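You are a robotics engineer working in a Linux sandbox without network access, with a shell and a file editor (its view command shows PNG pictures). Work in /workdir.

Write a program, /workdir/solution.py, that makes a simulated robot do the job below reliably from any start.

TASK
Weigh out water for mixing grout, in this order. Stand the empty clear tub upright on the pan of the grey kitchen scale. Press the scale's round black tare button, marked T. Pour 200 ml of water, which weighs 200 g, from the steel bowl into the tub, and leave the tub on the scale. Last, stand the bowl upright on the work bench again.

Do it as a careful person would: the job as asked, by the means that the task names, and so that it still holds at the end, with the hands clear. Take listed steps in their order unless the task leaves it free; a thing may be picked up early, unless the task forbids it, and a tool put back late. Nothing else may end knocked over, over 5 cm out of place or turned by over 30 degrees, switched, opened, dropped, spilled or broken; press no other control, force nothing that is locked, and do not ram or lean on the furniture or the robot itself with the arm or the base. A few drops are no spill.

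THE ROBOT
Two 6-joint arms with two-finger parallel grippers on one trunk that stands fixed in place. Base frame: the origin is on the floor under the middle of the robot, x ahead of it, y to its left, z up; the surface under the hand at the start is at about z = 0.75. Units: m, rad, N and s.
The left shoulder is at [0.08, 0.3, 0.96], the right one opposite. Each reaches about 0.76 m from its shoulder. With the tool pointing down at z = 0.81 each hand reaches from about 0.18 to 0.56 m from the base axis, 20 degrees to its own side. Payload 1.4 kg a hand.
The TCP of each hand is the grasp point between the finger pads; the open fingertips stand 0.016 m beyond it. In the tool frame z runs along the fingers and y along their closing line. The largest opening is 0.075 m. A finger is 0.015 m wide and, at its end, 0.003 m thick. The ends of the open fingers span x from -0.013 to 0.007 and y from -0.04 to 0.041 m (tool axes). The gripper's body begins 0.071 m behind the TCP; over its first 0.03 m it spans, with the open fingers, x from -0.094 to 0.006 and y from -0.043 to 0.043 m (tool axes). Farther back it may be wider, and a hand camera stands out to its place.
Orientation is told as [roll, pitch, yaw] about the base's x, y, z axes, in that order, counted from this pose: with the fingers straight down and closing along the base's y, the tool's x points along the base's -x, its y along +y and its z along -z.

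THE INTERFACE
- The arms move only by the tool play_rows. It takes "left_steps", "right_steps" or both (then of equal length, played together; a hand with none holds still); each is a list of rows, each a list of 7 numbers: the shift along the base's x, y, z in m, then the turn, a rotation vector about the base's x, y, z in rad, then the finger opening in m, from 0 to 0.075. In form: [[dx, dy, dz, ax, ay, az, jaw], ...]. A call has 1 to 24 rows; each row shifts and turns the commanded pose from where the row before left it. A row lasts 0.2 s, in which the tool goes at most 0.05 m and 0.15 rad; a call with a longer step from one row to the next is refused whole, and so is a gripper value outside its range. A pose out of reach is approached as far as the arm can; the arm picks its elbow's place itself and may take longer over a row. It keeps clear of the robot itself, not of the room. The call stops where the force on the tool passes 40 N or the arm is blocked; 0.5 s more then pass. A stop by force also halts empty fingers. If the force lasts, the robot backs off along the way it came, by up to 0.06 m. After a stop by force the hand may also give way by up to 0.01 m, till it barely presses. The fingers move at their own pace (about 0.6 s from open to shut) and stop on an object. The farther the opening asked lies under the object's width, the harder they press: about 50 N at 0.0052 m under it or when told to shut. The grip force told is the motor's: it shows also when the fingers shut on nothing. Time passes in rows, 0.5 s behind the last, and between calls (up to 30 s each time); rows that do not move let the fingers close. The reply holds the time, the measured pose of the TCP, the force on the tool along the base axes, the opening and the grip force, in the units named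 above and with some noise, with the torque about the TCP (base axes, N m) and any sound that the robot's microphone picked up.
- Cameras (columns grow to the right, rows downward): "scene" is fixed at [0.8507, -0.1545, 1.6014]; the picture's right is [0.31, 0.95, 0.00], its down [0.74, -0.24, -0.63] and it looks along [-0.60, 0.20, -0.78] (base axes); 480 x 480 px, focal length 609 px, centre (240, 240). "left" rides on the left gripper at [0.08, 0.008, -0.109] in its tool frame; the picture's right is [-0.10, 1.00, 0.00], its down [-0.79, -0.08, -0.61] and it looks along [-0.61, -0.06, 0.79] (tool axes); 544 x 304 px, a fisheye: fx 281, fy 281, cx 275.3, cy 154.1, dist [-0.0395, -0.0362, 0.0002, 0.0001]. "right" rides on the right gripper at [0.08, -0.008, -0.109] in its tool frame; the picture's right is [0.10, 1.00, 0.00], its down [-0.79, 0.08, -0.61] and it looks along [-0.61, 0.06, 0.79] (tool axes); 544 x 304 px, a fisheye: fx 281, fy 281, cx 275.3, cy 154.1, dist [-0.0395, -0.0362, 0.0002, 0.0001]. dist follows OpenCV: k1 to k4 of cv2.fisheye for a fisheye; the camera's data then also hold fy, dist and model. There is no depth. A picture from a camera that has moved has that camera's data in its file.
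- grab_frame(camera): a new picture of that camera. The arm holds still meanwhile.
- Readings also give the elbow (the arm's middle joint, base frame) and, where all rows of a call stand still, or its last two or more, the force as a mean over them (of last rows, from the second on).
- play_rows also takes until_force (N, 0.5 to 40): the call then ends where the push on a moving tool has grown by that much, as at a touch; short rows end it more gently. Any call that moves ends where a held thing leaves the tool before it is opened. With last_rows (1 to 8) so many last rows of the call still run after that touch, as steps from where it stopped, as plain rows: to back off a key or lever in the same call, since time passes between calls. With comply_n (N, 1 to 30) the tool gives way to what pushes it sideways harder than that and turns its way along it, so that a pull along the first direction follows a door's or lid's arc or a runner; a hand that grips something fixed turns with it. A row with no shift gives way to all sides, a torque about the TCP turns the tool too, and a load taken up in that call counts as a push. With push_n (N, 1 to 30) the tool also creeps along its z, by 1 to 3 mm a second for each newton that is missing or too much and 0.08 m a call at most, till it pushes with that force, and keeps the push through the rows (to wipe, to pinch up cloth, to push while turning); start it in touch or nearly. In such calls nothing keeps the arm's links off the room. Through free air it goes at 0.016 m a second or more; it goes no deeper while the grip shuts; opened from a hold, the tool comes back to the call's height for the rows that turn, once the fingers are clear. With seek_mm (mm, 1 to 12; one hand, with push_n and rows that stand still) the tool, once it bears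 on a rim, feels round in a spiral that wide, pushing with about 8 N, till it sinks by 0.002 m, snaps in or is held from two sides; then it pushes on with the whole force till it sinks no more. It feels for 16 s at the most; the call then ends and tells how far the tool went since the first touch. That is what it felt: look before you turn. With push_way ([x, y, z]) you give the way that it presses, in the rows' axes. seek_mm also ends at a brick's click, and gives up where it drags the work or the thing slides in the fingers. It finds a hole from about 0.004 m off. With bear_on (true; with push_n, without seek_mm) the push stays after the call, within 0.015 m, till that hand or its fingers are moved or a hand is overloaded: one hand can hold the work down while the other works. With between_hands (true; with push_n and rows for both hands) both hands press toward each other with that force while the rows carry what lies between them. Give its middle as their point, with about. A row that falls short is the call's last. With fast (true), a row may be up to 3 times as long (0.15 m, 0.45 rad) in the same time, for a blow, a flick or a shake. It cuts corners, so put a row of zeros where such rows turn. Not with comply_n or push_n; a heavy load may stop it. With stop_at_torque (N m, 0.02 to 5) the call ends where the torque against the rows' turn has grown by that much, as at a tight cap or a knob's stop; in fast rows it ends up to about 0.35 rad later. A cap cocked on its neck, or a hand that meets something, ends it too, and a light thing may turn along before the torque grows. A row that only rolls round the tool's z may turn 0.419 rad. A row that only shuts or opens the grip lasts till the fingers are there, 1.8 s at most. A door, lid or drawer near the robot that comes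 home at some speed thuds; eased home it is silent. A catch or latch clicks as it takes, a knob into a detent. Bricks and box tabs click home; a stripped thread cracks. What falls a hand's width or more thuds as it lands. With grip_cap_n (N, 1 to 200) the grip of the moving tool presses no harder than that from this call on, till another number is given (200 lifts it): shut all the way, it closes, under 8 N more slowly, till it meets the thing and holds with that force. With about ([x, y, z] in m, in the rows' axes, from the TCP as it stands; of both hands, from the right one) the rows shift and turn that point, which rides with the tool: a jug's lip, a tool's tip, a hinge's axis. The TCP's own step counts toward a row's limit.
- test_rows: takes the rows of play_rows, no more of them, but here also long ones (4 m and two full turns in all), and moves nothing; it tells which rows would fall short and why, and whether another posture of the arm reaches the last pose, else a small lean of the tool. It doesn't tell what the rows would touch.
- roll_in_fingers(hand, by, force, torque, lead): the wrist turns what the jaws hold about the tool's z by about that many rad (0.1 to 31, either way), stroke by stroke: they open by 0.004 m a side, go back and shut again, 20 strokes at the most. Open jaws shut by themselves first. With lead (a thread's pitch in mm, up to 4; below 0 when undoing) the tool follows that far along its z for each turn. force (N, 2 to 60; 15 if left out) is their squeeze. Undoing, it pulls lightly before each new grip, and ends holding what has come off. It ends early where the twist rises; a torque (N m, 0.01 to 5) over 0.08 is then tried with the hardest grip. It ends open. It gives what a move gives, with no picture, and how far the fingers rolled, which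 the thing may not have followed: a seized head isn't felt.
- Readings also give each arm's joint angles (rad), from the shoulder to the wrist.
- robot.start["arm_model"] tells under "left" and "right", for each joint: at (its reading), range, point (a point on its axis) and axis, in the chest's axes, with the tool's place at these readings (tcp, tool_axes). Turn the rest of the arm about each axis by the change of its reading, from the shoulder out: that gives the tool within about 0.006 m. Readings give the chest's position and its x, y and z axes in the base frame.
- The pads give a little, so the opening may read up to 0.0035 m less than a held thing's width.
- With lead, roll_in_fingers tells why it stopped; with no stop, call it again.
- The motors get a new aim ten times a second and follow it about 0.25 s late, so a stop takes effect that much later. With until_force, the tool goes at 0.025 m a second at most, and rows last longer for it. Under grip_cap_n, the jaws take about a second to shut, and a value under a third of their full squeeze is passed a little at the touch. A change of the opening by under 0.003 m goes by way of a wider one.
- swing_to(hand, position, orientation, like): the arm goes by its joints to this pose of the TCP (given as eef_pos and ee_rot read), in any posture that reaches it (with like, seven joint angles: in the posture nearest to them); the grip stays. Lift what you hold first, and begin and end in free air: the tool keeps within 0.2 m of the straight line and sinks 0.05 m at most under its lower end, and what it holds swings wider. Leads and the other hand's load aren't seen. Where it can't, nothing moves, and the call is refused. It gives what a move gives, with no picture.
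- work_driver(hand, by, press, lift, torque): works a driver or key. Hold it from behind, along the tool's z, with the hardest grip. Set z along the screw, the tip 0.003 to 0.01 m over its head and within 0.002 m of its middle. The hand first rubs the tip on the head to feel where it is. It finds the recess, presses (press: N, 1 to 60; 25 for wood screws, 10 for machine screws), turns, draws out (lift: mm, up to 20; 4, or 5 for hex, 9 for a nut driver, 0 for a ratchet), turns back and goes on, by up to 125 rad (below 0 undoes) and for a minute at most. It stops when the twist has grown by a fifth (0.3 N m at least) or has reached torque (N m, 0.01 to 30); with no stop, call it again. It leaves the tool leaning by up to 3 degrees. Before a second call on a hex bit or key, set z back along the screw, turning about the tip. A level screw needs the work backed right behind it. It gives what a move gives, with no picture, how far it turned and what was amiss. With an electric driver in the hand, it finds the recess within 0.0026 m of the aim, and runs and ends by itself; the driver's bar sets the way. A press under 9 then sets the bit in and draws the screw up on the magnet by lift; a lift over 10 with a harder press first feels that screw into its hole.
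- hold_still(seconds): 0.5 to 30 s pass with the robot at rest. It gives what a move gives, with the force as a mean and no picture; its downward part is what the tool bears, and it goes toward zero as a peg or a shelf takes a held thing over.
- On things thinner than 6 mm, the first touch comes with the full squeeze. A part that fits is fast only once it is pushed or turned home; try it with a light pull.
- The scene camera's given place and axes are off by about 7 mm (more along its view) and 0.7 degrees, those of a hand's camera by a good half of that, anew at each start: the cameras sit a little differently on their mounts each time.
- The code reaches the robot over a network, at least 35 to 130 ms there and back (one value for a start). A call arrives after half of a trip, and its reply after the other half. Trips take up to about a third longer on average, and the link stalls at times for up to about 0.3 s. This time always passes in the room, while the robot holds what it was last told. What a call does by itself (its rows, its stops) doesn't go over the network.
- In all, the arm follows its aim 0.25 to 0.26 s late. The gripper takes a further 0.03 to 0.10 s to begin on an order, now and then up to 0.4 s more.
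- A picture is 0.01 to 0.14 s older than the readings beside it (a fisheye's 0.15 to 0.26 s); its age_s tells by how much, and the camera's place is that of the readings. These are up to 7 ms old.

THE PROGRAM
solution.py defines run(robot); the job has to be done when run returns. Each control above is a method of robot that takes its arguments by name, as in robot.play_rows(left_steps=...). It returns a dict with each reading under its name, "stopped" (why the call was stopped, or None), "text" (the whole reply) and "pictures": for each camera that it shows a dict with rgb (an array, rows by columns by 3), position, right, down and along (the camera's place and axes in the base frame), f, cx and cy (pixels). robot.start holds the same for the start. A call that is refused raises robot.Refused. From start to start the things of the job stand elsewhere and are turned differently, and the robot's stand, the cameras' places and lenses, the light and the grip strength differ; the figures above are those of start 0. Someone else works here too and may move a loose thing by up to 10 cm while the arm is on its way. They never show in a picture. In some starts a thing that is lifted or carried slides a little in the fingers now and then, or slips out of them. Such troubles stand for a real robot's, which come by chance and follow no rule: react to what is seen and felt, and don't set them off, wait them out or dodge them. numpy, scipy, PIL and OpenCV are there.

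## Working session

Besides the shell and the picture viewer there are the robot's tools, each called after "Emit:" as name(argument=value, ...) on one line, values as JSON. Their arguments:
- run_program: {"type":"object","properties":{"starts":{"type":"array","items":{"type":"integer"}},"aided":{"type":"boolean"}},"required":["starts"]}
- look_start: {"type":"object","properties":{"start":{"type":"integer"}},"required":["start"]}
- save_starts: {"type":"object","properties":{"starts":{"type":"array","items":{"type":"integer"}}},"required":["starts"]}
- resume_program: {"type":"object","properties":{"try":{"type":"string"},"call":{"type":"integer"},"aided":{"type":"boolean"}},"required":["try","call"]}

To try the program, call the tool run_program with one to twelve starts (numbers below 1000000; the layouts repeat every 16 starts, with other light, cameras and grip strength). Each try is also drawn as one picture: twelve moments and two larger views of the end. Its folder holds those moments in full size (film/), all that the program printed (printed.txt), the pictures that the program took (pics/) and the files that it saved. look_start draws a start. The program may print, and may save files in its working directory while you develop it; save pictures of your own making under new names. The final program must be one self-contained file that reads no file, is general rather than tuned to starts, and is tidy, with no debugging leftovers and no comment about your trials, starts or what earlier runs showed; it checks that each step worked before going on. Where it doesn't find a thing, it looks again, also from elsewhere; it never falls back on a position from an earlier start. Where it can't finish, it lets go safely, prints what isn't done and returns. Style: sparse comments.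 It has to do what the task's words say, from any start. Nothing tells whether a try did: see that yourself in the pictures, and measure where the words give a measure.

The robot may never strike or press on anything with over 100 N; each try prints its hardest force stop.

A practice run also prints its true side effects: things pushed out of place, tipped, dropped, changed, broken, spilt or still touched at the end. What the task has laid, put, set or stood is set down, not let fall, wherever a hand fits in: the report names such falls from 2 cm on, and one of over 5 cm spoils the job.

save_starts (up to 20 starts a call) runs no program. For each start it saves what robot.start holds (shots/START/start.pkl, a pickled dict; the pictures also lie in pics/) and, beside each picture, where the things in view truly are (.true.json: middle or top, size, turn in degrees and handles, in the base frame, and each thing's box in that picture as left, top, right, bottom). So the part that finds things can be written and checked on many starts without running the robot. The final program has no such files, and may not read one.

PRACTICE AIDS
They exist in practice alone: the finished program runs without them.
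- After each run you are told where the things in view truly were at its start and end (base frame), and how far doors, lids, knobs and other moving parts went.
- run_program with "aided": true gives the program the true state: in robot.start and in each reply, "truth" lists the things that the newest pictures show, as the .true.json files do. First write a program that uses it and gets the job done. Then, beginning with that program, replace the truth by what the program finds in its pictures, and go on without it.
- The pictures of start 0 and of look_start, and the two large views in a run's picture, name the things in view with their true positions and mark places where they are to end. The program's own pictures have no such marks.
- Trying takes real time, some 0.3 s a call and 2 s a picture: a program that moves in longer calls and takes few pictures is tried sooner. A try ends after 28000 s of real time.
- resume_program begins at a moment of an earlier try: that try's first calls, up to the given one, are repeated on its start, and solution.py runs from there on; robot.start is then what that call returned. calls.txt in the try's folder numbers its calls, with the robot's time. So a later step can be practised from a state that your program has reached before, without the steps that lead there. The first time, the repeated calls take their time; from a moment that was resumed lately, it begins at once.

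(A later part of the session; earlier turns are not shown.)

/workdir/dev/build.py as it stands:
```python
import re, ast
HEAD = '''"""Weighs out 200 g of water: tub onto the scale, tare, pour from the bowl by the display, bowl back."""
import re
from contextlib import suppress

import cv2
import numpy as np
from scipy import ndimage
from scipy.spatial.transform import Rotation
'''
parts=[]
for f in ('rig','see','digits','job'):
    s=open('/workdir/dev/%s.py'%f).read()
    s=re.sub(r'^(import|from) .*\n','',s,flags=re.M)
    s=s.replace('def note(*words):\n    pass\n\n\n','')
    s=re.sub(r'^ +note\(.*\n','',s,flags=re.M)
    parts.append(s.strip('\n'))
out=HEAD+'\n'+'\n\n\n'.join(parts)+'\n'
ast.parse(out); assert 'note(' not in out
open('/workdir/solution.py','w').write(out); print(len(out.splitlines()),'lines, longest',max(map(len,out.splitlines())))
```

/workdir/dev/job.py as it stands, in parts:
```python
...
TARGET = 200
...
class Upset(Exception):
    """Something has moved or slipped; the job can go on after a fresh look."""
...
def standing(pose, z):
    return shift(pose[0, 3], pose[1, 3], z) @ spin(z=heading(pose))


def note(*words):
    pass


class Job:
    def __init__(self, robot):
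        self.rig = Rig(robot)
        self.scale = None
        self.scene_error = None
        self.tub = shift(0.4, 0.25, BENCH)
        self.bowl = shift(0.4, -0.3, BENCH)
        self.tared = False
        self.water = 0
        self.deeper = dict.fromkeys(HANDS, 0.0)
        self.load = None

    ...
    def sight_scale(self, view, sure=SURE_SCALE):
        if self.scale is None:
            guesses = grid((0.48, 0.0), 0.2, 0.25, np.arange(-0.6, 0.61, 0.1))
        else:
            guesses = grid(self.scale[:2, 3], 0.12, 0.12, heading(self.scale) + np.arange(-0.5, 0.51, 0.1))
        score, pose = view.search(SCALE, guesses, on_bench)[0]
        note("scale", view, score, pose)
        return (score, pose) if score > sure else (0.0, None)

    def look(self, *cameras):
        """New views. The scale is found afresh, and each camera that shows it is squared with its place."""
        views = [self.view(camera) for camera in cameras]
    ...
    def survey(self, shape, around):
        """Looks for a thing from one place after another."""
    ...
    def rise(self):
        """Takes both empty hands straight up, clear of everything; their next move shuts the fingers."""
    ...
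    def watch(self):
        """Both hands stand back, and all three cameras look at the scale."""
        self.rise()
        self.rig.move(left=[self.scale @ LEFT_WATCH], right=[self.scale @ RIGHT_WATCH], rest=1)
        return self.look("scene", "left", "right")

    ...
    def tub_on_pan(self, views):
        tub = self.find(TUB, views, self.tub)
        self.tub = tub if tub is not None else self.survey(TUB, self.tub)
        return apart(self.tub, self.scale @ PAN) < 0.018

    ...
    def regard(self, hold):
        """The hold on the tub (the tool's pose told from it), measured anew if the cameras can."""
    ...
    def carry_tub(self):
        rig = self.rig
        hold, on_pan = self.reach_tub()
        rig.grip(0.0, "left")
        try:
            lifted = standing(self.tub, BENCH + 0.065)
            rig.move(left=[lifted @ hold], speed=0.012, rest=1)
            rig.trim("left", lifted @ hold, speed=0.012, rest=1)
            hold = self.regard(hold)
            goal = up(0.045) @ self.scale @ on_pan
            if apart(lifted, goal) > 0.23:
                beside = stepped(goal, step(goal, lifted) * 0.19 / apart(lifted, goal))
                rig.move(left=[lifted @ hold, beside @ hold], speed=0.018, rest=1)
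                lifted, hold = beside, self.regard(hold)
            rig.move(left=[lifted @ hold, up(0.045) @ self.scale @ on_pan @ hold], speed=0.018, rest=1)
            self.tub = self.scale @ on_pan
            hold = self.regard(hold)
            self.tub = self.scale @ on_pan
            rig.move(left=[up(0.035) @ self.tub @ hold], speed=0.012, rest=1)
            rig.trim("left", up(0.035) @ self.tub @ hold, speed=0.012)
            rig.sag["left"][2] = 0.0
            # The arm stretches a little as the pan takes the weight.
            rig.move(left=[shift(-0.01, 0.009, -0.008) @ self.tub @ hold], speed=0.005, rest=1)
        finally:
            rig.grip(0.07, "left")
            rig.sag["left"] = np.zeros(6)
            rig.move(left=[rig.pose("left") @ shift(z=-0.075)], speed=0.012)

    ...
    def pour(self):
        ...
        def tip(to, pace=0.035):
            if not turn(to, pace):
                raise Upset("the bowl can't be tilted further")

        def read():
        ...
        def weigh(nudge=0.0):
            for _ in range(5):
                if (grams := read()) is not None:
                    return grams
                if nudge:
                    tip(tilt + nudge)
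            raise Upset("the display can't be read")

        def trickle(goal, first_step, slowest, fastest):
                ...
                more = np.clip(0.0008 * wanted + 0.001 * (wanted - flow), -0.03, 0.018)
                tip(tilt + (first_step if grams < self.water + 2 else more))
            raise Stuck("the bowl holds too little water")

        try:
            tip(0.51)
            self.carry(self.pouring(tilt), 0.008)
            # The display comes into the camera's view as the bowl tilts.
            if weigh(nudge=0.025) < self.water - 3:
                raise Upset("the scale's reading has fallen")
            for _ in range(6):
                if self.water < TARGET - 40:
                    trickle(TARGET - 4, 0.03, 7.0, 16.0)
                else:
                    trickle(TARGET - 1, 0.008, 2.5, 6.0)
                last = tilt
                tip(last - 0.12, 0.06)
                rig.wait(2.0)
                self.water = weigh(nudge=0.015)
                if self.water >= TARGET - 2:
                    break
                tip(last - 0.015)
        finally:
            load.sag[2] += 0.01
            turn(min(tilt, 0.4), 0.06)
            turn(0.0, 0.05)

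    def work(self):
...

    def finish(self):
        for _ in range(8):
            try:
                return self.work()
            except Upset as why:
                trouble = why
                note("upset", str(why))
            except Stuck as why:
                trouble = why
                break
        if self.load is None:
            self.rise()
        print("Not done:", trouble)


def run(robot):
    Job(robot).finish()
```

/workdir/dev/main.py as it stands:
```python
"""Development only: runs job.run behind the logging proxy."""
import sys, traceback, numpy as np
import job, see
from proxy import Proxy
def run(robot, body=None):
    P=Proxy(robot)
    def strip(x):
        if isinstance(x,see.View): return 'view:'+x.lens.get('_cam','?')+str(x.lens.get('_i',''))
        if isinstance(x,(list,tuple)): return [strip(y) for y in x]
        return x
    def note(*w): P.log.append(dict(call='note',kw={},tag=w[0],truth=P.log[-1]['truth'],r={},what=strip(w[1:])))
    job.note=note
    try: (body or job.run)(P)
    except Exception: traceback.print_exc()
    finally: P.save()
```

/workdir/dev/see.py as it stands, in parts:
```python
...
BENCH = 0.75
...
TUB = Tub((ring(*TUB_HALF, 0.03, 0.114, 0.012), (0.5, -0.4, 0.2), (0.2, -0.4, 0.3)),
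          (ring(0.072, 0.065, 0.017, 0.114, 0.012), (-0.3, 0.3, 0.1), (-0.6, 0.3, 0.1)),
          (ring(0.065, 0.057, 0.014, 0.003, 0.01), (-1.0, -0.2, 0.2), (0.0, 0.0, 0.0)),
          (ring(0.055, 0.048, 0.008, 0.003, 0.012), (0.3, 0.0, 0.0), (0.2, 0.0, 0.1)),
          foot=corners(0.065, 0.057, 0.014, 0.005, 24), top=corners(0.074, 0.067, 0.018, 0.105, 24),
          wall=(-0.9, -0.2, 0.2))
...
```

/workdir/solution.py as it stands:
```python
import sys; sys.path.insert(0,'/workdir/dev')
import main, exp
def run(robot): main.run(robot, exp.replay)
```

```bash
cd /workdir/dev; python - <<'E'
s=open('job.py').read()
def rep(a,b):
    global s
    assert s.count(a)==1,(s.count(a),a); s=s.replace(a,b)
rep('trickle(TARGET - 1, 0.008','trickle(TARGET - 2, 0.008')
rep('if self.water >= TARGET - 2:','if self.water >= TARGET - 3:')
rep('''                if (grams := read()) is not None:
                    return grams
                if nudge:
                    tip(tilt + nudge)
            raise Upset("the display can't be read")
''','''                grams = read()
                if grams is None and nudge:
                    tip(tilt + nudge)
                elif grams is not None and grams >= self.water - 5:
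                    return grams
            raise Upset("the display can't be read" if grams is None else "the scale's reading has fallen")
''')
rep('''            if weigh(nudge=0.025) < self.water - 3:
                raise Upset("the scale's reading has fallen")
''','''            weigh(nudge=0.025)
''')
rep('''        if self.scale is None:
            self.tub = self.survey(TUB, self.tub)
        elif self.tub_on_pan(self.watch()):
            return
        self.tared = False
        self.carry_tub()
        views = self.watch()
        if not self.tub_on_pan(views):
            raise Upset("the tub doesn't stand on the pan")
''','''        if self.scale is None:
            self.tub = self.survey(TUB, self.tub)
        else:
            self.placed = self.tub_on_pan(self.watch())
        if not self.placed:
            self.carry_tub()
            self.placed = self.tub_on_pan(self.watch())
        if not self.placed:
            raise Upset("the tub doesn't stand on the pan")
''')
rep('        self.tared = False\n        self.water = 0','        self.placed = self.tared = False\n        self.water = 0')
rep('lifted = standing(self.tub, BENCH + 0.065)','lifted = standing(self.tub, BENCH + 0.052)')
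rep('''            self.tub = self.scale @ on_pan
            hold = self.regard(hold)
            self.tub = self.scale @ on_pan
''','''            hold = self.regard(hold)
            self.tub = self.scale @ on_pan
''')
old=s[s.index('    def finish(self):'):s.index('def run(robot)')]
rep(old,'''    def finish(self):
        for _ in range(8):
            try:
                return self.work()
            except Upset as why:
                trouble = why
                note("upset", str(why))
            except (Stuck, self.rig.robot.Refused) as why:
                trouble = why
                break
        if self.load is None:
            self.rise()
        steps = {"standing the tub on the scale": self.placed, "taring": self.tared,
                 "pouring the water": self.water >= TARGET - 4, "standing the bowl on the bench": self.load is None}
        undone = ", ".join(name for name, done in steps.items() if not done)
        print("Not done: %s (%s)." % (undone or "the last check", trouble))


''')
open('job.py','w').write(s)
E
python build.py; awk 'length>120{print FILENAME": "FNR": "length}' ../solution.py; cat ../solution.py | sed -n 440,1010p
```

```text
998 lines, longest 125
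../solution.py: 116: 121
../solution.py: 569: 125
../solution.py: 915: 124
    ":#+  .+#.   :#+     :##:       .:#+.+#:..+#:.     .+#::#+  .+#.   +#:   :#+. .+#. .:++:++.+#:   :#:",
    ".#+. .++.   :#+    :#+.    ...  .+#.+#######: .   .+#::#+  .+#.  .##.   +#:  .+#:     .++.+#+. .+#:",
    ".+#: :#+    :#+.  .##:. .  :#+. :#+..:..:+#+.:#+. :#+..+#. :#+.  :#+    :#+. .##..++..:#: :##:.:##:",
    " :##+#+. .:+###++::######+..+#####:      +#. .+##+##:  :##+##:   :#:    .+#++##: .+####+. .:##++##:",
    "  :++:.  .:++++++..:::::+:. .:++:.       ::.  .:++:.    .:+:.    :+:     .:++:.   .:++:.   .::..+#:",
    "                                                                                           .:. .+#:",
    "                                                                                          .+#+:+#+ ",
    "                                                                                           .:+++:. ",
)
LEGIBLE = 0.87
INK = np.pad(np.float32([[" .:+#".index(dot) for dot in row] for row in FONT]), ((1, 1), (0, 0)))
GLYPHS = [cv2.resize(cell, (18, 32)) for cell in np.hsplit(INK, 11)]


def read_display(view, scale):
    """How clearly the display shows a number (1 at best), and that number."""
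    readings = []
    for minus, count in ((0, 1), (0, 2), (0, 3), (11, 1), (11, 2), (11, 3)):
        width = minus + 18 * count + 29
        pitch = min(0.000667, 0.0517 / width)
        across, down = np.meshgrid(np.arange(-48, 49) * pitch, np.arange(-20, 20) * pitch)
        grey = view.sample(view.rgb, scale @ DISPLAY, np.dstack([-down, -across, 0 * down])).mean(2)
        paper = cv2.blur(cv2.morphologyEx(grey, cv2.MORPH_CLOSE, np.ones((11, 11))), (7, 7))
        ink = (1 - grey / np.maximum(paper, 1)) * (np.abs(across) < 0.0285) * (np.abs(down) < 0.0108)
        ink = np.pad(ink, ((0, 0), (4, 4))).astype(np.float32)
        maps = np.array([cv2.matchTemplate(ink, glyph, cv2.TM_CCOEFF_NORMED) for glyph in GLYPHS])
        left = (97 - width) // 2
        cells = [left + minus + 18 * k for k in range(count)]
        unit = left + width - 19
        total = maps[10, :, unit:unit + 9] + sum(maps[:10, :, x:x + 9].max(0) for x in cells)
        dy, dx = np.unravel_index(total.argmax(), total.shape)
        line = np.zeros_like(ink)
        line[dy + 14:dy + 17, left + dx + 1:left + dx + max(minus - 1, 0)] = 4
        line[dy:dy + 32, unit + dx:unit + dx + 18] = GLYPHS[10]
        value, margin = 0, 1.0
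        for x in cells:
            near = maps[:10, max(dy - 1, 0):dy + 2, max(x + dx - 1, 0):x + dx + 2].max((1, 2))
            second, digit = np.argsort(near)[-2:]
            line[dy:dy + 32, x + dx:x + dx + 18] = GLYPHS[digit]
            value, margin = 10 * value + int(digit), min(margin, near[digit] - near[second])
        likeness = cv2.matchTemplate(ink, line, cv2.TM_CCOEFF_NORMED)[0, 0]
        readings.append((float(likeness) - 3 * max(0.04 - float(margin), 0), -value if minus else value))
    return max(readings)


TARGET = 200
FULL_TILT = 0.66
SURE_SCALE, SURE_THING, SURE_HELD, SURE_RIM = 70, 55, 45, 48
ANY_TURN = np.arange(0, np.pi, np.pi / 20)
TUB_SLIP = (0.02, 0.008, 0.012, 0.08, 0.2, 0.07)
WRIST = np.array([-0.043, 0.0, -0.2])

# Tool poses, told from the scale or its button.
RIGHT_WATCH = shift(-0.13, -0.21, 0.28) @ spin(z=0.3) @ spin(y=-0.35) @ DOWN
LEFT_WATCH = shift(-0.09, 0.21, 0.22) @ DOWN
READING_POSES = (shift(-0.1, 0.17, 0.13) @ DOWN, shift(-0.09, 0.18, 0.22) @ DOWN,
                 shift(-0.03, 0.22, 0.13) @ DOWN, shift(-0.15, 0.12, 0.17) @ spin(y=-0.2) @ DOWN)
PRESS = spin(y=-0.48) @ spin(z=2.1) @ DOWN @ shift(z=-0.016)


def by_rim(bearing, lean, ahead, above, radius=0.086):
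    """A tool's pose at the bowl's rim, told from the bowl, whose x points at the lip."""
    rim = spin(z=bearing + np.pi / 2) @ shift(ahead, -radius, BOWL_HEIGHT + above)
    return rim @ spin(x=0.2) @ spin(y=-lean) @ DOWN


HOLDS = {"left": by_rim(-2.72, 0.92, 0.012, -0.037), "right": by_rim(-1.05, 0.58, 0.0, -0.035)}
OVERS = {"left": by_rim(-2.72, 0.92, 0.012, 0.035, 0.096), "right": by_rim(-1.05, 0.58, 0.0, 0.035, 0.096)}
LOOKS = {"left": by_rim(-2.72, 0.55, -0.1, 0.06), "right": by_rim(-1.05, 0.25, -0.025, 0.05)}


class Stuck(Exception):
    """The job can't go on."""


class Upset(Exception):
    """Something has moved or slipped; the job can go on after a fresh look."""


def up(z):
    return shift(z=z)


def standing(pose, z):
    return shift(pose[0, 3], pose[1, 3], z) @ spin(z=heading(pose))


class Job:
    def __init__(self, robot):
        self.rig = Rig(robot)
        self.scale = None
        self.scene_error = None
        self.tub = shift(0.4, 0.25, BENCH)
        self.bowl = shift(0.4, -0.3, BENCH)
        self.placed = self.tared = False
        self.water = 0
        self.deeper = dict.fromkeys(HANDS, 0.0)
        self.load = None

    # Looking

    def view(self, camera):
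        if camera != "scene":
            return View(self.rig.picture(camera), self.rig.pose(camera))
        view = View(self.rig.picture(camera))
        if self.scene_error is not None:
            view.square(self.scene_error, self.scale)
        return view

    def sight_scale(self, view, sure=SURE_SCALE):
        if self.scale is None:
            guesses = grid((0.48, 0.0), 0.2, 0.25, np.arange(-0.6, 0.61, 0.1))
        else:
            guesses = grid(self.scale[:2, 3], 0.12, 0.12, heading(self.scale) + np.arange(-0.5, 0.51, 0.1))
        score, pose = view.search(SCALE, guesses, on_bench)[0]
        return (score, pose) if score > sure else (0.0, None)

    def look(self, *cameras):
        """New views. The scale is found afresh, and each camera that shows it is squared with its place."""
        views = [self.view(camera) for camera in cameras]
        sights = [(view, *self.sight_scale(view)) for view in views]
        sights = [(view, score - 60, pose) for view, score, pose in sights if pose is not None]
        if sights:
            turn = spin(z=np.average([heading(pose) for _, _, pose in sights],
                                     weights=[trust * (1 if view.on_hand else 20) for view, trust, _ in sights]))
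            spot = np.average([view.level_with(pose, turn)[:2, 3] for view, _, pose in sights], axis=0,
                              weights=[trust * (10 if view.squared else 1) for view, trust, _ in sights])
            fresh = shift(*spot, BENCH) @ turn
            slack = 0.008 if any(view.squared for view, _, _ in sights) else 0.025
            if self.scale is None or max(apart(fresh, self.scale), 0.15 * abs(heading(fresh) - heading(self.scale))) > slack:
                self.scale = fresh
        for view, trust, pose in sights:
            if not view.squared:
                error = self.scale @ np.linalg.inv(pose)
                view.square(error, self.scale)
                if not view.on_hand and trust > 35:
                    self.scene_error = error
        return views

    def floor(self, poses):
        """Height of what things at these poses stand on: the bench or the scale."""
        spots = place(np.linalg.inv(self.scale), poses[..., :3, 3])
        return BENCH + SCALE_TOP * ((np.abs(spots[..., 0]) < 0.11) & (np.abs(spots[..., 1]) < 0.085))

    def find(self, shape, views, around, reach=0.13, sure=SURE_THING):
        """Where the views best agree that the thing stands; None if they are not sure of any place."""
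        noise, guesses = 0.6 * sure, grid(around[:2, 3], reach, reach, ANY_TURN if shape is TUB else [0.0])
        fits = [[(max(score - noise, 0), view.level_with(pose, spin(z=heading(pose))), view.squared)
                 for score, pose in view.search(shape, guesses, self.floor, 4)] for view in views]
        groups = [[near[0] for others in fits if (near := [f for f in others if apart(f[1], pose) < 0.03])]
                  for own in fits for _, pose, _ in own]
        group = max(groups, key=lambda group: sum(trust for trust, _, _ in group))
        if noise + sum(trust for trust, _, _ in group) < sure:
            return None
        best = max(group, key=lambda found: found[0])[1].copy()
        best[:2, 3] = np.average([pose[:2, 3] for _, pose, _ in group], axis=0,
                                 weights=[trust ** 2 * (1 if squared else 0.2) for trust, _, squared in group])
        return standing(best, self.floor(best))

    def survey(self, shape, around):
        """Looks for a thing from one place after another."""
        for left, right in (((0.3, 0.43), (0.32, -0.25)), ((0.3, 0.12), (0.27, -0.45)),
                            ((0.4, 0.3), (0.36, -0.1)), ((0.24, 0.33), (0.26, -0.33))):
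            self.rise()
            self.rig.move(left=[shift(*left, 0.98) @ DOWN],
                          right=[shift(*right, 1.03) @ spin(z=0.3) @ spin(y=-0.35) @ DOWN], rest=1)
            views = self.look("scene", "left", "right")
            if self.scale is not None and (pose := self.find(shape, views, around, 0.22)) is not None:
                return pose
        raise Stuck("the %s can't be found" % ("scale" if self.scale is None else "tub" if shape is TUB else "bowl"))

    def rise(self):
        """Takes both empty hands straight up, clear of everything; their next move shuts the fingers."""
        rig = self.rig
        rig.sag = {hand: np.zeros(6) for hand in HANDS}
        low = {hand: [up(0.95 - aim[2, 3]) @ aim] for hand, aim in rig.aim.items() if aim[2, 3] < 0.94}
        if low:
            rig.move(**low, speed=0.02)
        rig.realign()
        rig.jaw = dict.fromkeys(HANDS, 0.0)
        if rig.aim["left"][1, 3] < -0.12:
            rig.move(left=[shift(0.29, 0.0, 0.98) @ spin(z=-0.9) @ spin(y=-0.4) @ DOWN])

    def watch(self):
        """Both hands stand back, and all three cameras look at the scale."""
        self.rise()
        self.rig.move(left=[self.scale @ LEFT_WATCH], right=[self.scale @ RIGHT_WATCH], rest=1)
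        return self.look("scene", "left", "right")

    def grams(self, views):
        readings = [read_display(view, self.scale) for view in views]
        likeness, grams = max(readings)
        return grams if likeness > LEGIBLE else self.face_display()[1]

    def face_display(self):
        """Takes the left camera to where it reads the display well: the scale's pose as seen, and the grams."""
        for legible in (LEGIBLE + 0.05, LEGIBLE):
            for pose in READING_POSES:
                self.rig.move(left=[self.scale @ pose], rest=1)
                view = self.view("left")
                _, seen = self.sight_scale(view)
                if seen is not None:
                    likeness, grams = read_display(view, seen)
                    if likeness > legible:
                        return seen, grams
        raise Stuck("the display can't be read")

    # The tub

    def tub_on_pan(self, views):
        tub = self.find(TUB, views, self.tub)
        self.tub = tub if tub is not None else self.survey(TUB, self.tub)
        return apart(self.tub, self.scale @ PAN) < 0.018

    def stand_tub(self):
        if self.scale is None:
            self.tub = self.survey(TUB, self.tub)
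        else:
            self.placed = self.tub_on_pan(self.watch())
        if not self.placed:
            self.carry_tub()
            self.placed = self.tub_on_pan(self.watch())
        if not self.placed:
            raise Upset("the tub doesn't stand on the pan")

    def tub_grip(self):
        """A hold on the wall that faces left, and the tub's pose on the pan with that wall to the left."""
        astray = np.abs((heading(self.tub) + np.arange(4) * np.pi / 2 - 1.4 + np.pi) % (2 * np.pi) - np.pi)
        for side in np.argsort(astray)[:2]:
            for pitch in (-0.4, -0.15):
                turn = spin(z=(side - 1) * np.pi / 2)
                # The fingers pinch the rim, slanted so that the outer tip props up the wall.
                rim = turn @ shift(0, TUB_HALF[side % 2] - 0.007, TUB_HEIGHT) @ spin(x=-0.3)
                hold = rim @ up(-0.042) @ spin(y=pitch) @ DOWN
                over = rim @ up(0.04) @ spin(y=pitch) @ DOWN
                if self.rig.reaches(left=[up(0.03) @ self.tub @ over, self.tub @ hold]):
                    return over, hold, PAN @ turn.T
        raise Stuck("the tub is out of reach")

    def reach_tub(self):
        """Puts the open fingers astride a wall, after a last look from just above it."""
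        rig = self.rig
        for _ in range(4):
            over = self.tub @ self.tub_grip()[0]
            rig.jaw["left"] = 0.075
            rig.move(left=[up(0.03) @ over, over], right=[self.scale @ RIGHT_WATCH], rest=1)
            before, tub = self.tub, self.find(TUB, self.look("scene", "right"), self.tub)
            self.tub = tub if tub is not None else self.survey(TUB, self.tub)
            turned = (heading(self.tub) - heading(before) + np.pi / 4) % (np.pi / 2) - np.pi / 4
            if tub is not None and apart(tub, before) < 0.015 and abs(turned) < 0.15:
                over, hold, on_pan = self.tub_grip()
                rig.move(left=[self.tub @ over, self.tub @ hold], speed=0.012, rest=1)
                return hold, on_pan
            rig.move(left=[up(0.02) @ rig.aim["left"]])
        raise Upset("the tub doesn't stay where it was seen")

    def regard(self, hold):
        """The hold on the tub (the tool's pose told from it), measured anew if the cameras can."""
        if self.rig.gap("left") < 0.004:
            raise Upset("the tub slipped out of the fingers")
        views = [view for view in self.look("scene", "right") if view.squared]
        if views:
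            tool = self.rig.pose("left")
            score, pose = fit_held(TUB, views, tool @ np.linalg.inv(hold), tool, TUB_SLIP)
            if score > SURE_HELD * len(views):
                return np.linalg.inv(pose) @ tool
        return hold

    def carry_tub(self):
        rig = self.rig
        hold, on_pan = self.reach_tub()
        rig.grip(0.0, "left")
        try:
            lifted = standing(self.tub, BENCH + 0.052)
            rig.move(left=[lifted @ hold], speed=0.012, rest=1)
            rig.trim("left", lifted @ hold, speed=0.012, rest=1)
            hold = self.regard(hold)
            goal = up(0.045) @ self.scale @ on_pan
            if apart(lifted, goal) > 0.23:
                beside = stepped(goal, step(goal, lifted) * 0.19 / apart(lifted, goal))
                rig.move(left=[lifted @ hold, beside @ hold], speed=0.018, rest=1)
                lifted, hold = beside, self.regard(hold)
            rig.move(left=[lifted @ hold, up(0.045) @ self.scale @ on_pan @ hold], speed=0.018, rest=1)
            hold = self.regard(hold)
            self.tub = self.scale @ on_pan
            rig.move(left=[up(0.035) @ self.tub @ hold], speed=0.012, rest=1)
            rig.trim("left", up(0.035) @ self.tub @ hold, speed=0.012)
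            rig.sag["left"][2] = 0.0
            # The arm stretches a little as the pan takes the weight.
            rig.move(left=[shift(-0.01, 0.009, -0.008) @ self.tub @ hold], speed=0.005, rest=1)
        finally:
            rig.grip(0.07, "left")
            rig.sag["left"] = np.zeros(6)
            rig.move(left=[rig.pose("left") @ shift(z=-0.075)], speed=0.012)

    # The tare button

    def tare(self):
        rig = self.rig
        button = self.scale @ BUTTON
        way_in = [button @ shift(-0.02, -0.04, 0.19) @ spin(y=-0.3) @ spin(z=1.2) @ DOWN,
                  button @ shift(-0.02, 0.03, 0.13) @ PRESS, button @ shift(-0.01, 0.04, 0.06) @ PRESS]
        rig.move(right=way_in, rest=1)
        for aside in ((-0.002, 0), (-0.007, 0), (-0.002, -0.006), (-0.002, 0.006)):
            view = self.view("right")
            _, seen = self.sight_scale(view, 55)
            if seen is None or apart(seen, self.scale) > 0.04:
                break
            button[:3, 3] = (view.level_with(seen, self.scale) @ BUTTON)[:3, 3]
            clicked = self.press(button @ shift(*aside))
            rig.move(right=[up(0.02) @ button @ PRESS, way_in[-1]], speed=0.015, rest=1)
            if clicked:
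                break
        rig.sag["right"] = np.zeros(6)
        rig.move(right=way_in[1::-1])
        views = self.watch()
        self.tared = abs(self.grams(views)) <= 1
        if not self.tared:
            raise Upset("the scale isn't tared")
        return views

    def press(self, button):
        rig = self.rig
        above = up(0.018) @ button @ PRESS
        rig.move(right=[up(0.012) @ above, above], speed=0.012, rest=1)
        rig.sag["right"][:3] += (above - rig.pose("right"))[:3, 3]
        rig.move(right=[up(-0.006) @ above], speed=0.006)
        for depth in np.arange(-0.003, 0.017, 0.003):
            # Drawn back as it goes down, so that the slanting fingers don't slide onto the pan.
            rig.move(right=[button @ shift(-0.4 * max(depth, 0), 0, -depth) @ PRESS], speed=0.005)
            if "click" in rig.state["text"]:
                return True
        return False

    # The bowl

    def bowl_turn(self, hands):
        """The bowl's pose, turned so that these hands reach their holds."""
        for turn in (-0.55, -0.75, -0.35, -0.15, 0.1):
            bowl = shift(*self.bowl[:2, 3], BENCH) @ spin(z=turn)
            if self.rig.reaches(**{hand: [up(z) @ bowl @ HOLDS[hand] for z in (0.08, -0.01)] for hand in hands}):
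                return bowl
        raise Stuck("the bowl is out of reach")

    def sight_bowl(self, hand, sure, slack):
        """Where that hand has to be told the bowl stands, by its own camera; None if it isn't seen there."""
        view = self.view(hand)
        # The hand's true pose differs from its reading mostly by a turn about the wrist.
        view.pivot, view.lean = place(self.rig.pose(hand), WRIST), 0.07
        guesses = grid(self.bowl[:2, 3], 0.035, 0.035, [0.0])
        score, seen = view.search(BOWL, guesses, on_bench, 8, np.linspace(-0.14, 0.14, 15))[0]
        view.pivot = view.pivot - (self.bowl @ HOLDS[hand])[:3, :3] @ WRIST
        spot = view.level_with(seen, spin(z=heading(seen)))
        if score > sure and apart(spot, self.bowl) < slack:
            return shift(*spot[:3, 3]) @ spin(z=heading(self.bowl))

    def take_bowl(self, *hands):
        """Grips the rim with these hands, after a last look from just above it."""
        rig = self.rig
        self.bowl = self.bowl_turn(hands)
        rig.jaw.update(dict.fromkeys(hands, 0.075))
        for z in (0.03, 0.0):
            rig.move(**{hand: [up(z) @ self.bowl @ LOOKS[hand]] for hand in hands}, rest=int(z == 0))
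        spots = {"left": self.sight_bowl("left", SURE_RIM, 0.05)} if "left" in hands else {}
        spots["right"] = self.sight_bowl("right", SURE_THING, 0.028)
        if spots["right"] is None:
            raise Upset("the bowl isn't where it was seen")
        spots = {hand: self.bowl if spot is None else spot for hand, spot in spots.items()}
        rig.move(**{hand: [spot @ OVERS[hand]] for hand, spot in spots.items()}, speed=0.02)
        rig.move(**{hand: [up(-self.deeper[hand]) @ spot @ HOLDS[hand]] for hand, spot in spots.items()},
                 speed=0.01, rest=1)
        # Half shut, the fingers centre the bowl while it is still free to slide.
        rig.grip(0.024, *hands)
        rig.grip(0.0, *hands)
        if not self.gripped(hands):
            rig.grip(0.05, *hands)
            raise Upset("the bowl can't be gripped")
        self.load = Load(rig, self.bowl, hands)

    def gripped(self, hands):
        """Whether these hands have the wall well below the rim; one that hasn't goes deeper next time."""
        shallow = [hand for hand in hands if self.rig.gap(hand) < 0.0125]
        self.deeper.update({hand: min(self.deeper[hand] + 0.006, 0.012) for hand in shallow})
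        return not shallow

    def carry(self, pose, speed):
        if not (self.load.bring(pose, speed) and self.load.firm()):
            raise Upset("the bowl can't be carried on")

    def set_down(self, spot, *way):
        load = self.load
        for pose in (*way, up(0.02) @ spot):
            any(load.bring(pose, speed) for speed in (0.012, 0.012, 0.025))
        for _ in range(2):
            load.relax()
            if load.move(spot, speed=0.005, rate=0.02, rest=1):
                break
        if load.felt and load.pose()[2, 3] > BENCH + 0.025:
            raise Stuck("the bowl can't be set down and is still held")
        self.rig.grip(0.05, *load.told)
        self.bowl, self.load = spot, None

    def locate_bowl(self, views):
        bowl = self.find(BOWL, views, self.bowl, 0.22)
        self.bowl = bowl if bowl is not None else self.survey(BOWL, self.bowl)

    def draw_bowl_near(self, views):
        """Moves the bowl, just over the bench, to where both hands reach it."""
        spot = shift(max(0.378, self.scale[0, 3] - 0.105), self.scale[1, 3] - 0.235, BENCH)
        self.locate_bowl(views)
        for _ in range(3):
            if apart(self.bowl, spot) < 0.025:
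                return
            self.take_bowl("right")
            end = self.bowl
            try:
                self.carry(up(0.02) @ end, 0.006)
                end = spot @ spin(z=heading(end))
            finally:
                self.set_down(end)
            self.locate_bowl(self.watch())
        raise Upset("the bowl can't be drawn near")

    def pouring(self, tilt):
        """The bowl's pose with its lip over the tub; the lip comes down as the bowl tilts."""
        turn = np.interp(self.tub[0, 3], (0.44, 0.54), (-0.38, -0.22))
        height = TUB_HEIGHT + max(0.052, 0.13 - 0.115 * tilt)
        lip = shift(*self.tub[:3, 3]) @ spin(z=turn) @ shift(-0.029, 0.004, height)
        return lip @ spin(y=tilt) @ shift(-BOWL_RADIUS, 0, -BOWL_HEIGHT)

    def add_water(self, views):
        """Two hands carry the full bowl, so that one still has it if the other's grip gives."""
        self.draw_bowl_near(views)
        self.take_bowl(*HANDS)
        home, high = self.bowl, shift(-0.04, 0.02, 0.175) @ self.bowl
        try:
            self.carry(up(0.04) @ home, 0.006)
            if not self.gripped(HANDS):
                raise Upset("the bowl slides in the fingers")
            self.carry(high, 0.012)
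            tub = self.find(TUB, [self.view("scene")], self.tub, 0.11, sure=75)
            if tub is not None and apart(tub, self.tub) > 0.035:
                raise Upset("the tub has been moved")
            self.carry(up(0.01) @ self.pouring(0.0), 0.014)
            self.pour()
        finally:
            here = self.load.pose()
            way = [standing(here, high[2, 3]), high] if here[1, 3] > high[1, 3] + 0.03 else []
            self.set_down(home, *way)

    def pour(self):
        """Tilts the bowl by the display. The last grams follow a pause, as only a reading at rest is true."""
        rig, load = self.rig, self.load
        tilt, seen = 0.0, None

        def turn(to, pace):
            nonlocal tilt
            # The soft wrists let the bowl lag, so beyond the full tilt only the hands turn on.
            load.ease[4] = max(to - FULL_TILT, 0.0)
            start, end = min(tilt, FULL_TILT), min(to, FULL_TILT)
            way = np.linspace(start, end, max(int(np.ceil(abs(end - start) / pace)), 1) + 1)[1:]
            arrived = load.move(*map(self.pouring, way), speed=0.02, rate=0.1)
            tilt = to if arrived else min(tilt, to)
            return arrived

        def tip(to, pace=0.035):
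            if not turn(to, pace):
                raise Upset("the bowl can't be tilted further")

        def read():
            nonlocal seen
            if not load.firm():
                raise Upset("the bowl has slid in the fingers")
            view = self.view("right")
            if seen is None:
                score, seen = view.search(SCALE, grid(self.scale[:2, 3], 0.04, 0.04, [heading(self.scale)]), on_bench, 2)[0]
            else:
                score, seen = view.follow(SCALE, seen)
            likeness, grams = read_display(view, seen)
            if likeness > LEGIBLE:
                return grams
            seen = None

        def weigh(nudge=0.0):
            for _ in range(5):
                grams = read()
                if grams is None and nudge:
                    tip(tilt + nudge)
                elif grams is not None and grams >= self.water - 5:
                    return grams
            raise Upset("the display can't be read" if grams is None else "the scale's reading has fallen")

        def trickle(goal, first_step, slowest, fastest):
            past = [(rig.state["t"] - 1.0, self.water)] * 2
            while tilt < 1.1:
                grams, now = weigh(), rig.state["t"]
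                flow = max(grams - past[-2][1], 0) / (now - past[-2][0])
                past.append((now, grams))
                if grams + 0.9 * flow >= goal:
                    return
                wanted = np.clip((goal - grams) / 3, slowest, fastest)
                more = np.clip(0.0008 * wanted + 0.001 * (wanted - flow), -0.03, 0.018)
                tip(tilt + (first_step if grams < self.water + 2 else more))
            raise Stuck("the bowl holds too little water")

        try:
            tip(0.51)
            self.carry(self.pouring(tilt), 0.008)
            # The display comes into the camera's view as the bowl tilts.
            weigh(nudge=0.025)
            for _ in range(6):
                if self.water < TARGET - 40:
                    trickle(TARGET - 4, 0.03, 7.0, 16.0)
                else:
                    trickle(TARGET - 2, 0.008, 2.5, 6.0)
                last = tilt
                tip(last - 0.12, 0.06)
                rig.wait(2.0)
                self.water = weigh(nudge=0.015)
                if self.water >= TARGET - 3:
                    break
                tip(last - 0.015)
        finally:
            load.sag[2] += 0.01
            turn(min(tilt, 0.4), 0.06)
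            turn(0.0, 0.05)

    def work(self):
        self.stand_tub()
        views = self.watch() if self.tared else self.tare()
        self.water = self.grams(views)
        if self.water < TARGET - 4:
            self.add_water(views)
            views = self.watch()
            self.water = self.grams(views)
        if self.water < TARGET - 4:
            raise Upset("the tub holds only %d g" % self.water)
        self.locate_bowl(views)
        print("The scale shows %d g." % self.water)

    def finish(self):
        for _ in range(8):
            try:
                return self.work()
            except Upset as why:
                trouble = why
            except (Stuck, self.rig.robot.Refused) as why:
                trouble = why
                break
        if self.load is None:
            self.rise()
        steps = {"standing the tub on the scale": self.placed, "taring": self.tared,
                 "pouring the water": self.water >= TARGET - 4, "standing the bowl on the bench": self.load is None}
        undone = ", ".join(name for name, done in steps.items() if not done)
        print("Not done: %s (%s)." % (undone or "the last check", trouble))


def run(robot):
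    Job(robot).finish()
```

```bash
cd /workdir; wc -l dev/*.py solution.py; cat dev/build.py; cat dev/rig.py
```

```text
    82 dev/aided.py
    59 dev/arm.py
    20 dev/build.py
    29 dev/data.py
    54 dev/digits.py
   107 dev/exp.py
    65 dev/exp3.py
   531 dev/job.py
   430 dev/job_onehand.py
    32 dev/kin.py
    98 dev/lib.py
    15 dev/main.py
    23 dev/proxy.py
     9 dev/pv.py
    36 dev/rep.py
   167 dev/rig.py
   101 dev/rig_onehand.py
    24 dev/s1.py
    40 dev/s2.py
     9 dev/s3.py
   264 dev/see.py
    11 dev/slip.py
    10 dev/slip2.py
    12 dev/slip3.py
    25 dev/st1.py
     3 dev/stub.py
    20 dev/t1.py
    11 dev/t10.py
    24 dev/t11.py
    14 dev/t12.py
    14 dev/t13.py
    12 dev/t2.py
    18 dev/t20.py
    16 dev/t21.py
    29 dev/t22.py
    30 dev/t23.py
    25 dev/t24.py
    25 dev/t25.py
    15 dev/t26.py
    32 dev/t27.py
    16 dev/t28.py
    15 dev/t29.py
    13 dev/t3.py
    18 dev/t30.py
    15 dev/t31.py
    21 dev/t32.py
    15 dev/t33.py
    13 dev/t34.py
    13 dev/t35.py
    15 dev/t36.py
    11 dev/t37.py
    13 dev/t4.py
    18 dev/t40.py
    35 dev/t41.py
    25 dev/t42.py
    15 dev/t43.py
    13 dev/t44.py
    25 dev/t45.py
    13 dev/t46.py
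     8 dev/t47.py
     9 dev/t5.py
    12 dev/t6.py
    57 dev/t7.py
    11 dev/t8.py
    19 dev/t9.py
    21 dev/tr.py
     5 dev/v1.py
    10 dev/v10.py
    18 dev/v2.py
    12 dev/v3.py
    21 dev/v4.py
    15 dev/v5.py
    13 dev/v6.py
     8 dev/v7.py
    10 dev/v8.py
    18 dev/v9.py
   998 solution.py
  4128 total
import re, ast
HEAD = '''"""Weighs out 200 g of water: tub onto the scale, tare, pour from the bowl by the display, bowl back."""
import re
from contextlib import suppress

import cv2
import numpy as np
from scipy import ndimage
from scipy.spatial.transform import Rotation
'''
parts=[]
for f in ('rig','see','digits','job'):
    s=open('/workdir/dev/%s.py'%f).read()
    s=re.sub(r'^(import|from) .*\n','',s,flags=re.M)
    s=s.replace('def note(*words):\n    pass\n\n\n','')
    s=re.sub(r'^ +note\(.*\n','',s,flags=re.M)
    parts.append(s.strip('\n'))
out=HEAD+'\n'+'\n\n\n'.join(parts)+'\n'
ast.parse(out); assert 'note(' not in out
open('/workdir/solution.py','w').write(out); print(len(out.splitlines()),'lines, longest',max(map(len,out.splitlines())))
import re
from contextlib import suppress
import cv2
import numpy as np
from scipy.spatial.transform import Rotation

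HANDS = ("left", "right")
DOWN = np.diag([-1.0, 1.0, -1.0, 1.0])


def shift(x=0.0, y=0.0, z=0.0):
    pose = np.eye(4)
    pose[:3, 3] = x, y, z
    return pose


def spin(x=0.0, y=0.0, z=0.0):
    pose = np.eye(4)
    pose[:3, :3] = Rotation.from_rotvec([x, y, z]).as_matrix()
    return pose


def place(pose, points):
    return np.asarray(points, float) @ pose[:3, :3].T + pose[:3, 3]


def step(a, b):
    """Shift and rotation vector, in base axes, that lead from pose a to pose b."""
    turn = Rotation.from_matrix(b[:3, :3] @ a[:3, :3].T).as_rotvec()
    return np.r_[b[:3, 3] - a[:3, 3], turn]


def stepped(pose, by):
    moved = spin(*by[3:]) @ pose
    moved[:3, 3] = pose[:3, 3] + by[:3]
    return moved


def divide(here, poses, speed, rate):
    """The way through the poses in even steps, none longer than speed or turning more than rate."""
    way = []
    for pose in poses:
        by = step(here, pose)
        count = max(1, int(np.ceil(max(np.linalg.norm(by[:3]) / speed, np.linalg.norm(by[3:]) / rate))))
        way += [stepped(here, by * (k + 1) / count) for k in range(count)]
        here = pose
    return way


class Rig:
    """Moves the arms to absolute poses and keeps track of what they were told."""

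    def __init__(self, robot):
        self.robot = robot
        self.state = robot.start
        self.aim = {hand: self.pose(hand) for hand in HANDS}
        self.jaw = {hand: 0.075 for hand in HANDS}
        self.sag = {hand: np.zeros(6) for hand in HANDS}
        self.astray = set()

    def pose(self, hand):
        pose = shift(*self.state[hand + "_eef_pos"])
        pose[:3, :3] = Rotation.from_euler("xyz", self.state[hand + "_ee_rot"]).as_matrix()
        return pose @ DOWN

    def gap(self, hand):
        return self.state[hand + "_finger_gap"]

    def picture(self, camera):
        return self.robot.grab_frame(camera=camera)["pictures"][camera]

    def wait(self, seconds):
        self.state = self.robot.hold_still(seconds=seconds)

    def grip(self, opening, *hands):
        self.jaw.update(dict.fromkeys(hands, opening))
        self.state = self.robot.play_rows(**{hand + "_steps": [[0.0] * 6 + [opening]] for hand in hands})

    def way(self, hand, poses, speed, rate):
        return [self.aim[hand], *divide(self.aim[hand], [stepped(pose, self.sag[hand]) for pose in poses], speed, rate)]

    def steps(self, ways):
        return {hand + "_steps": [[*map(float, step(a, b)), self.jaw[hand]] for a, b in zip(way, way[1:])]
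                for hand, way in ways.items()}

    def reaches(self, **goals):
        ways = {hand: self.way(hand, poses, 9.0, 9.0) for hand, poses in goals.items()}
        return "would fall short" not in self.robot.test_rows(**self.steps(ways))["text"]

    def move(self, left=(), right=(), speed=0.03, rate=0.1, rest=0):
        """Goes through the poses; False if a touch or the arm's reach cut it short."""
        ways = {hand: self.way(hand, poses, speed, rate) for hand, poses in zip(HANDS, (left, right)) if len(poses)}
        count = max(map(len, ways.values())) + rest
        ways = {hand: way + way[-1:] * (count - len(way)) for hand, way in ways.items()}
        for first in range(0, count - 1, 24):
            part = {hand: way[first:first + 25] for hand, way in ways.items()}
            self.state = self.robot.play_rows(**self.steps(part))
            short = [int(row) for row in re.findall(r"hand out of reach\D*(\d+)", self.state["text"])]
            for hand, way in part.items():
                self.aim[hand] = self.pose(hand) if self.state["stopped"] else way[min(short, default=-1)]
            if self.state["stopped"] or short:
                self.astray.update(part)
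                return False
        return True

    def realign(self):
        """A move cut short leaves the robot's own aim in doubt; in free air it is given anew as a whole pose."""
        while self.astray:
            hand = self.astray.pop()
            here, state = self.pose(hand), self.state
            with suppress(self.robot.Refused):
                self.state = self.robot.swing_to(hand=hand, position=state[hand + "_eef_pos"],
                                                 orientation=state[hand + "_ee_rot"], like=state[hand + "_joint angles"])
                self.aim[hand] = here

    def trim(self, hand, pose, **pace):
        """Makes up for how far the soft joints leave the tool from the pose."""
        self.sag[hand] = self.sag[hand] + step(self.pose(hand), pose)
        return self.move(**{hand: [pose]}, **pace)


class Load:
    """A thing held in one hand or both, which move as one with it."""

    def __init__(self, rig, pose, hands):
        self.rig, self.aim, self.sag, self.ease = rig, pose, np.zeros(6), np.zeros(6)
        self.told = {hand: np.linalg.inv(pose) @ rig.aim[hand] for hand in hands}
        self.felt = {hand: np.linalg.inv(rig.pose(hand)) @ pose for hand in hands}

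    def firm(self):
        """Fingers that have only the very lip shut further than those on the wall."""
        return len(self.felt) == len(self.told) and min(map(self.rig.gap, self.told)) > 0.0095

    def pose(self):
        steps = [step(self.aim, self.rig.pose(hand) @ felt) for hand, felt in self.felt.items()]
        return stepped(self.aim, np.mean(steps or [np.zeros(6)], axis=0))

    def move(self, *poses, speed=0.012, rate=0.03, rest=0):
        """False if it was cut short. A hand that has lost the thing goes along above it from then on."""
        if not self.felt:
            return False
        way = divide(self.aim, [stepped(pose, self.sag) for pose in poses], speed, rate)
        ways = {hand: [pose @ stepped(told, self.ease) for pose in way] for hand, told in self.told.items()}
        arrived = self.rig.move(**ways, rest=rest)
        lost = [hand for hand in self.felt if self.rig.gap(hand) < 0.004]
        for hand in lost:
            del self.felt[hand]
            self.rig.jaw[hand] = 0.03
            self.told[hand] = shift(z=0.04) @ self.told[hand]
            self.sag[2] += 0.03
        self.aim = way[-1] if arrived else stepped(self.pose(), self.sag)
        return arrived and not lost

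    def bring(self, pose, speed=0.012):
        """Moves the thing there and makes up for how far it is left behind, and one hand below the other."""
        if not self.move(pose, speed=speed, rest=1):
            return False
        self.sag += step(self.pose(), pose)
        low = {hand: (pose @ np.linalg.inv(felt) - self.rig.pose(hand))[2, 3] for hand, felt in self.felt.items()}
        for hand in low:
            sag = self.rig.sag[hand]
            sag[2] = np.clip(sag[2] + low[hand] - np.mean([*low.values()]), -0.012, 0.012)
        return self.move(pose, speed=0.008, rate=0.02)

    def relax(self):
        self.sag = np.zeros(6)
        self.rig.sag.update({hand: np.zeros(6) for hand in self.told})
```

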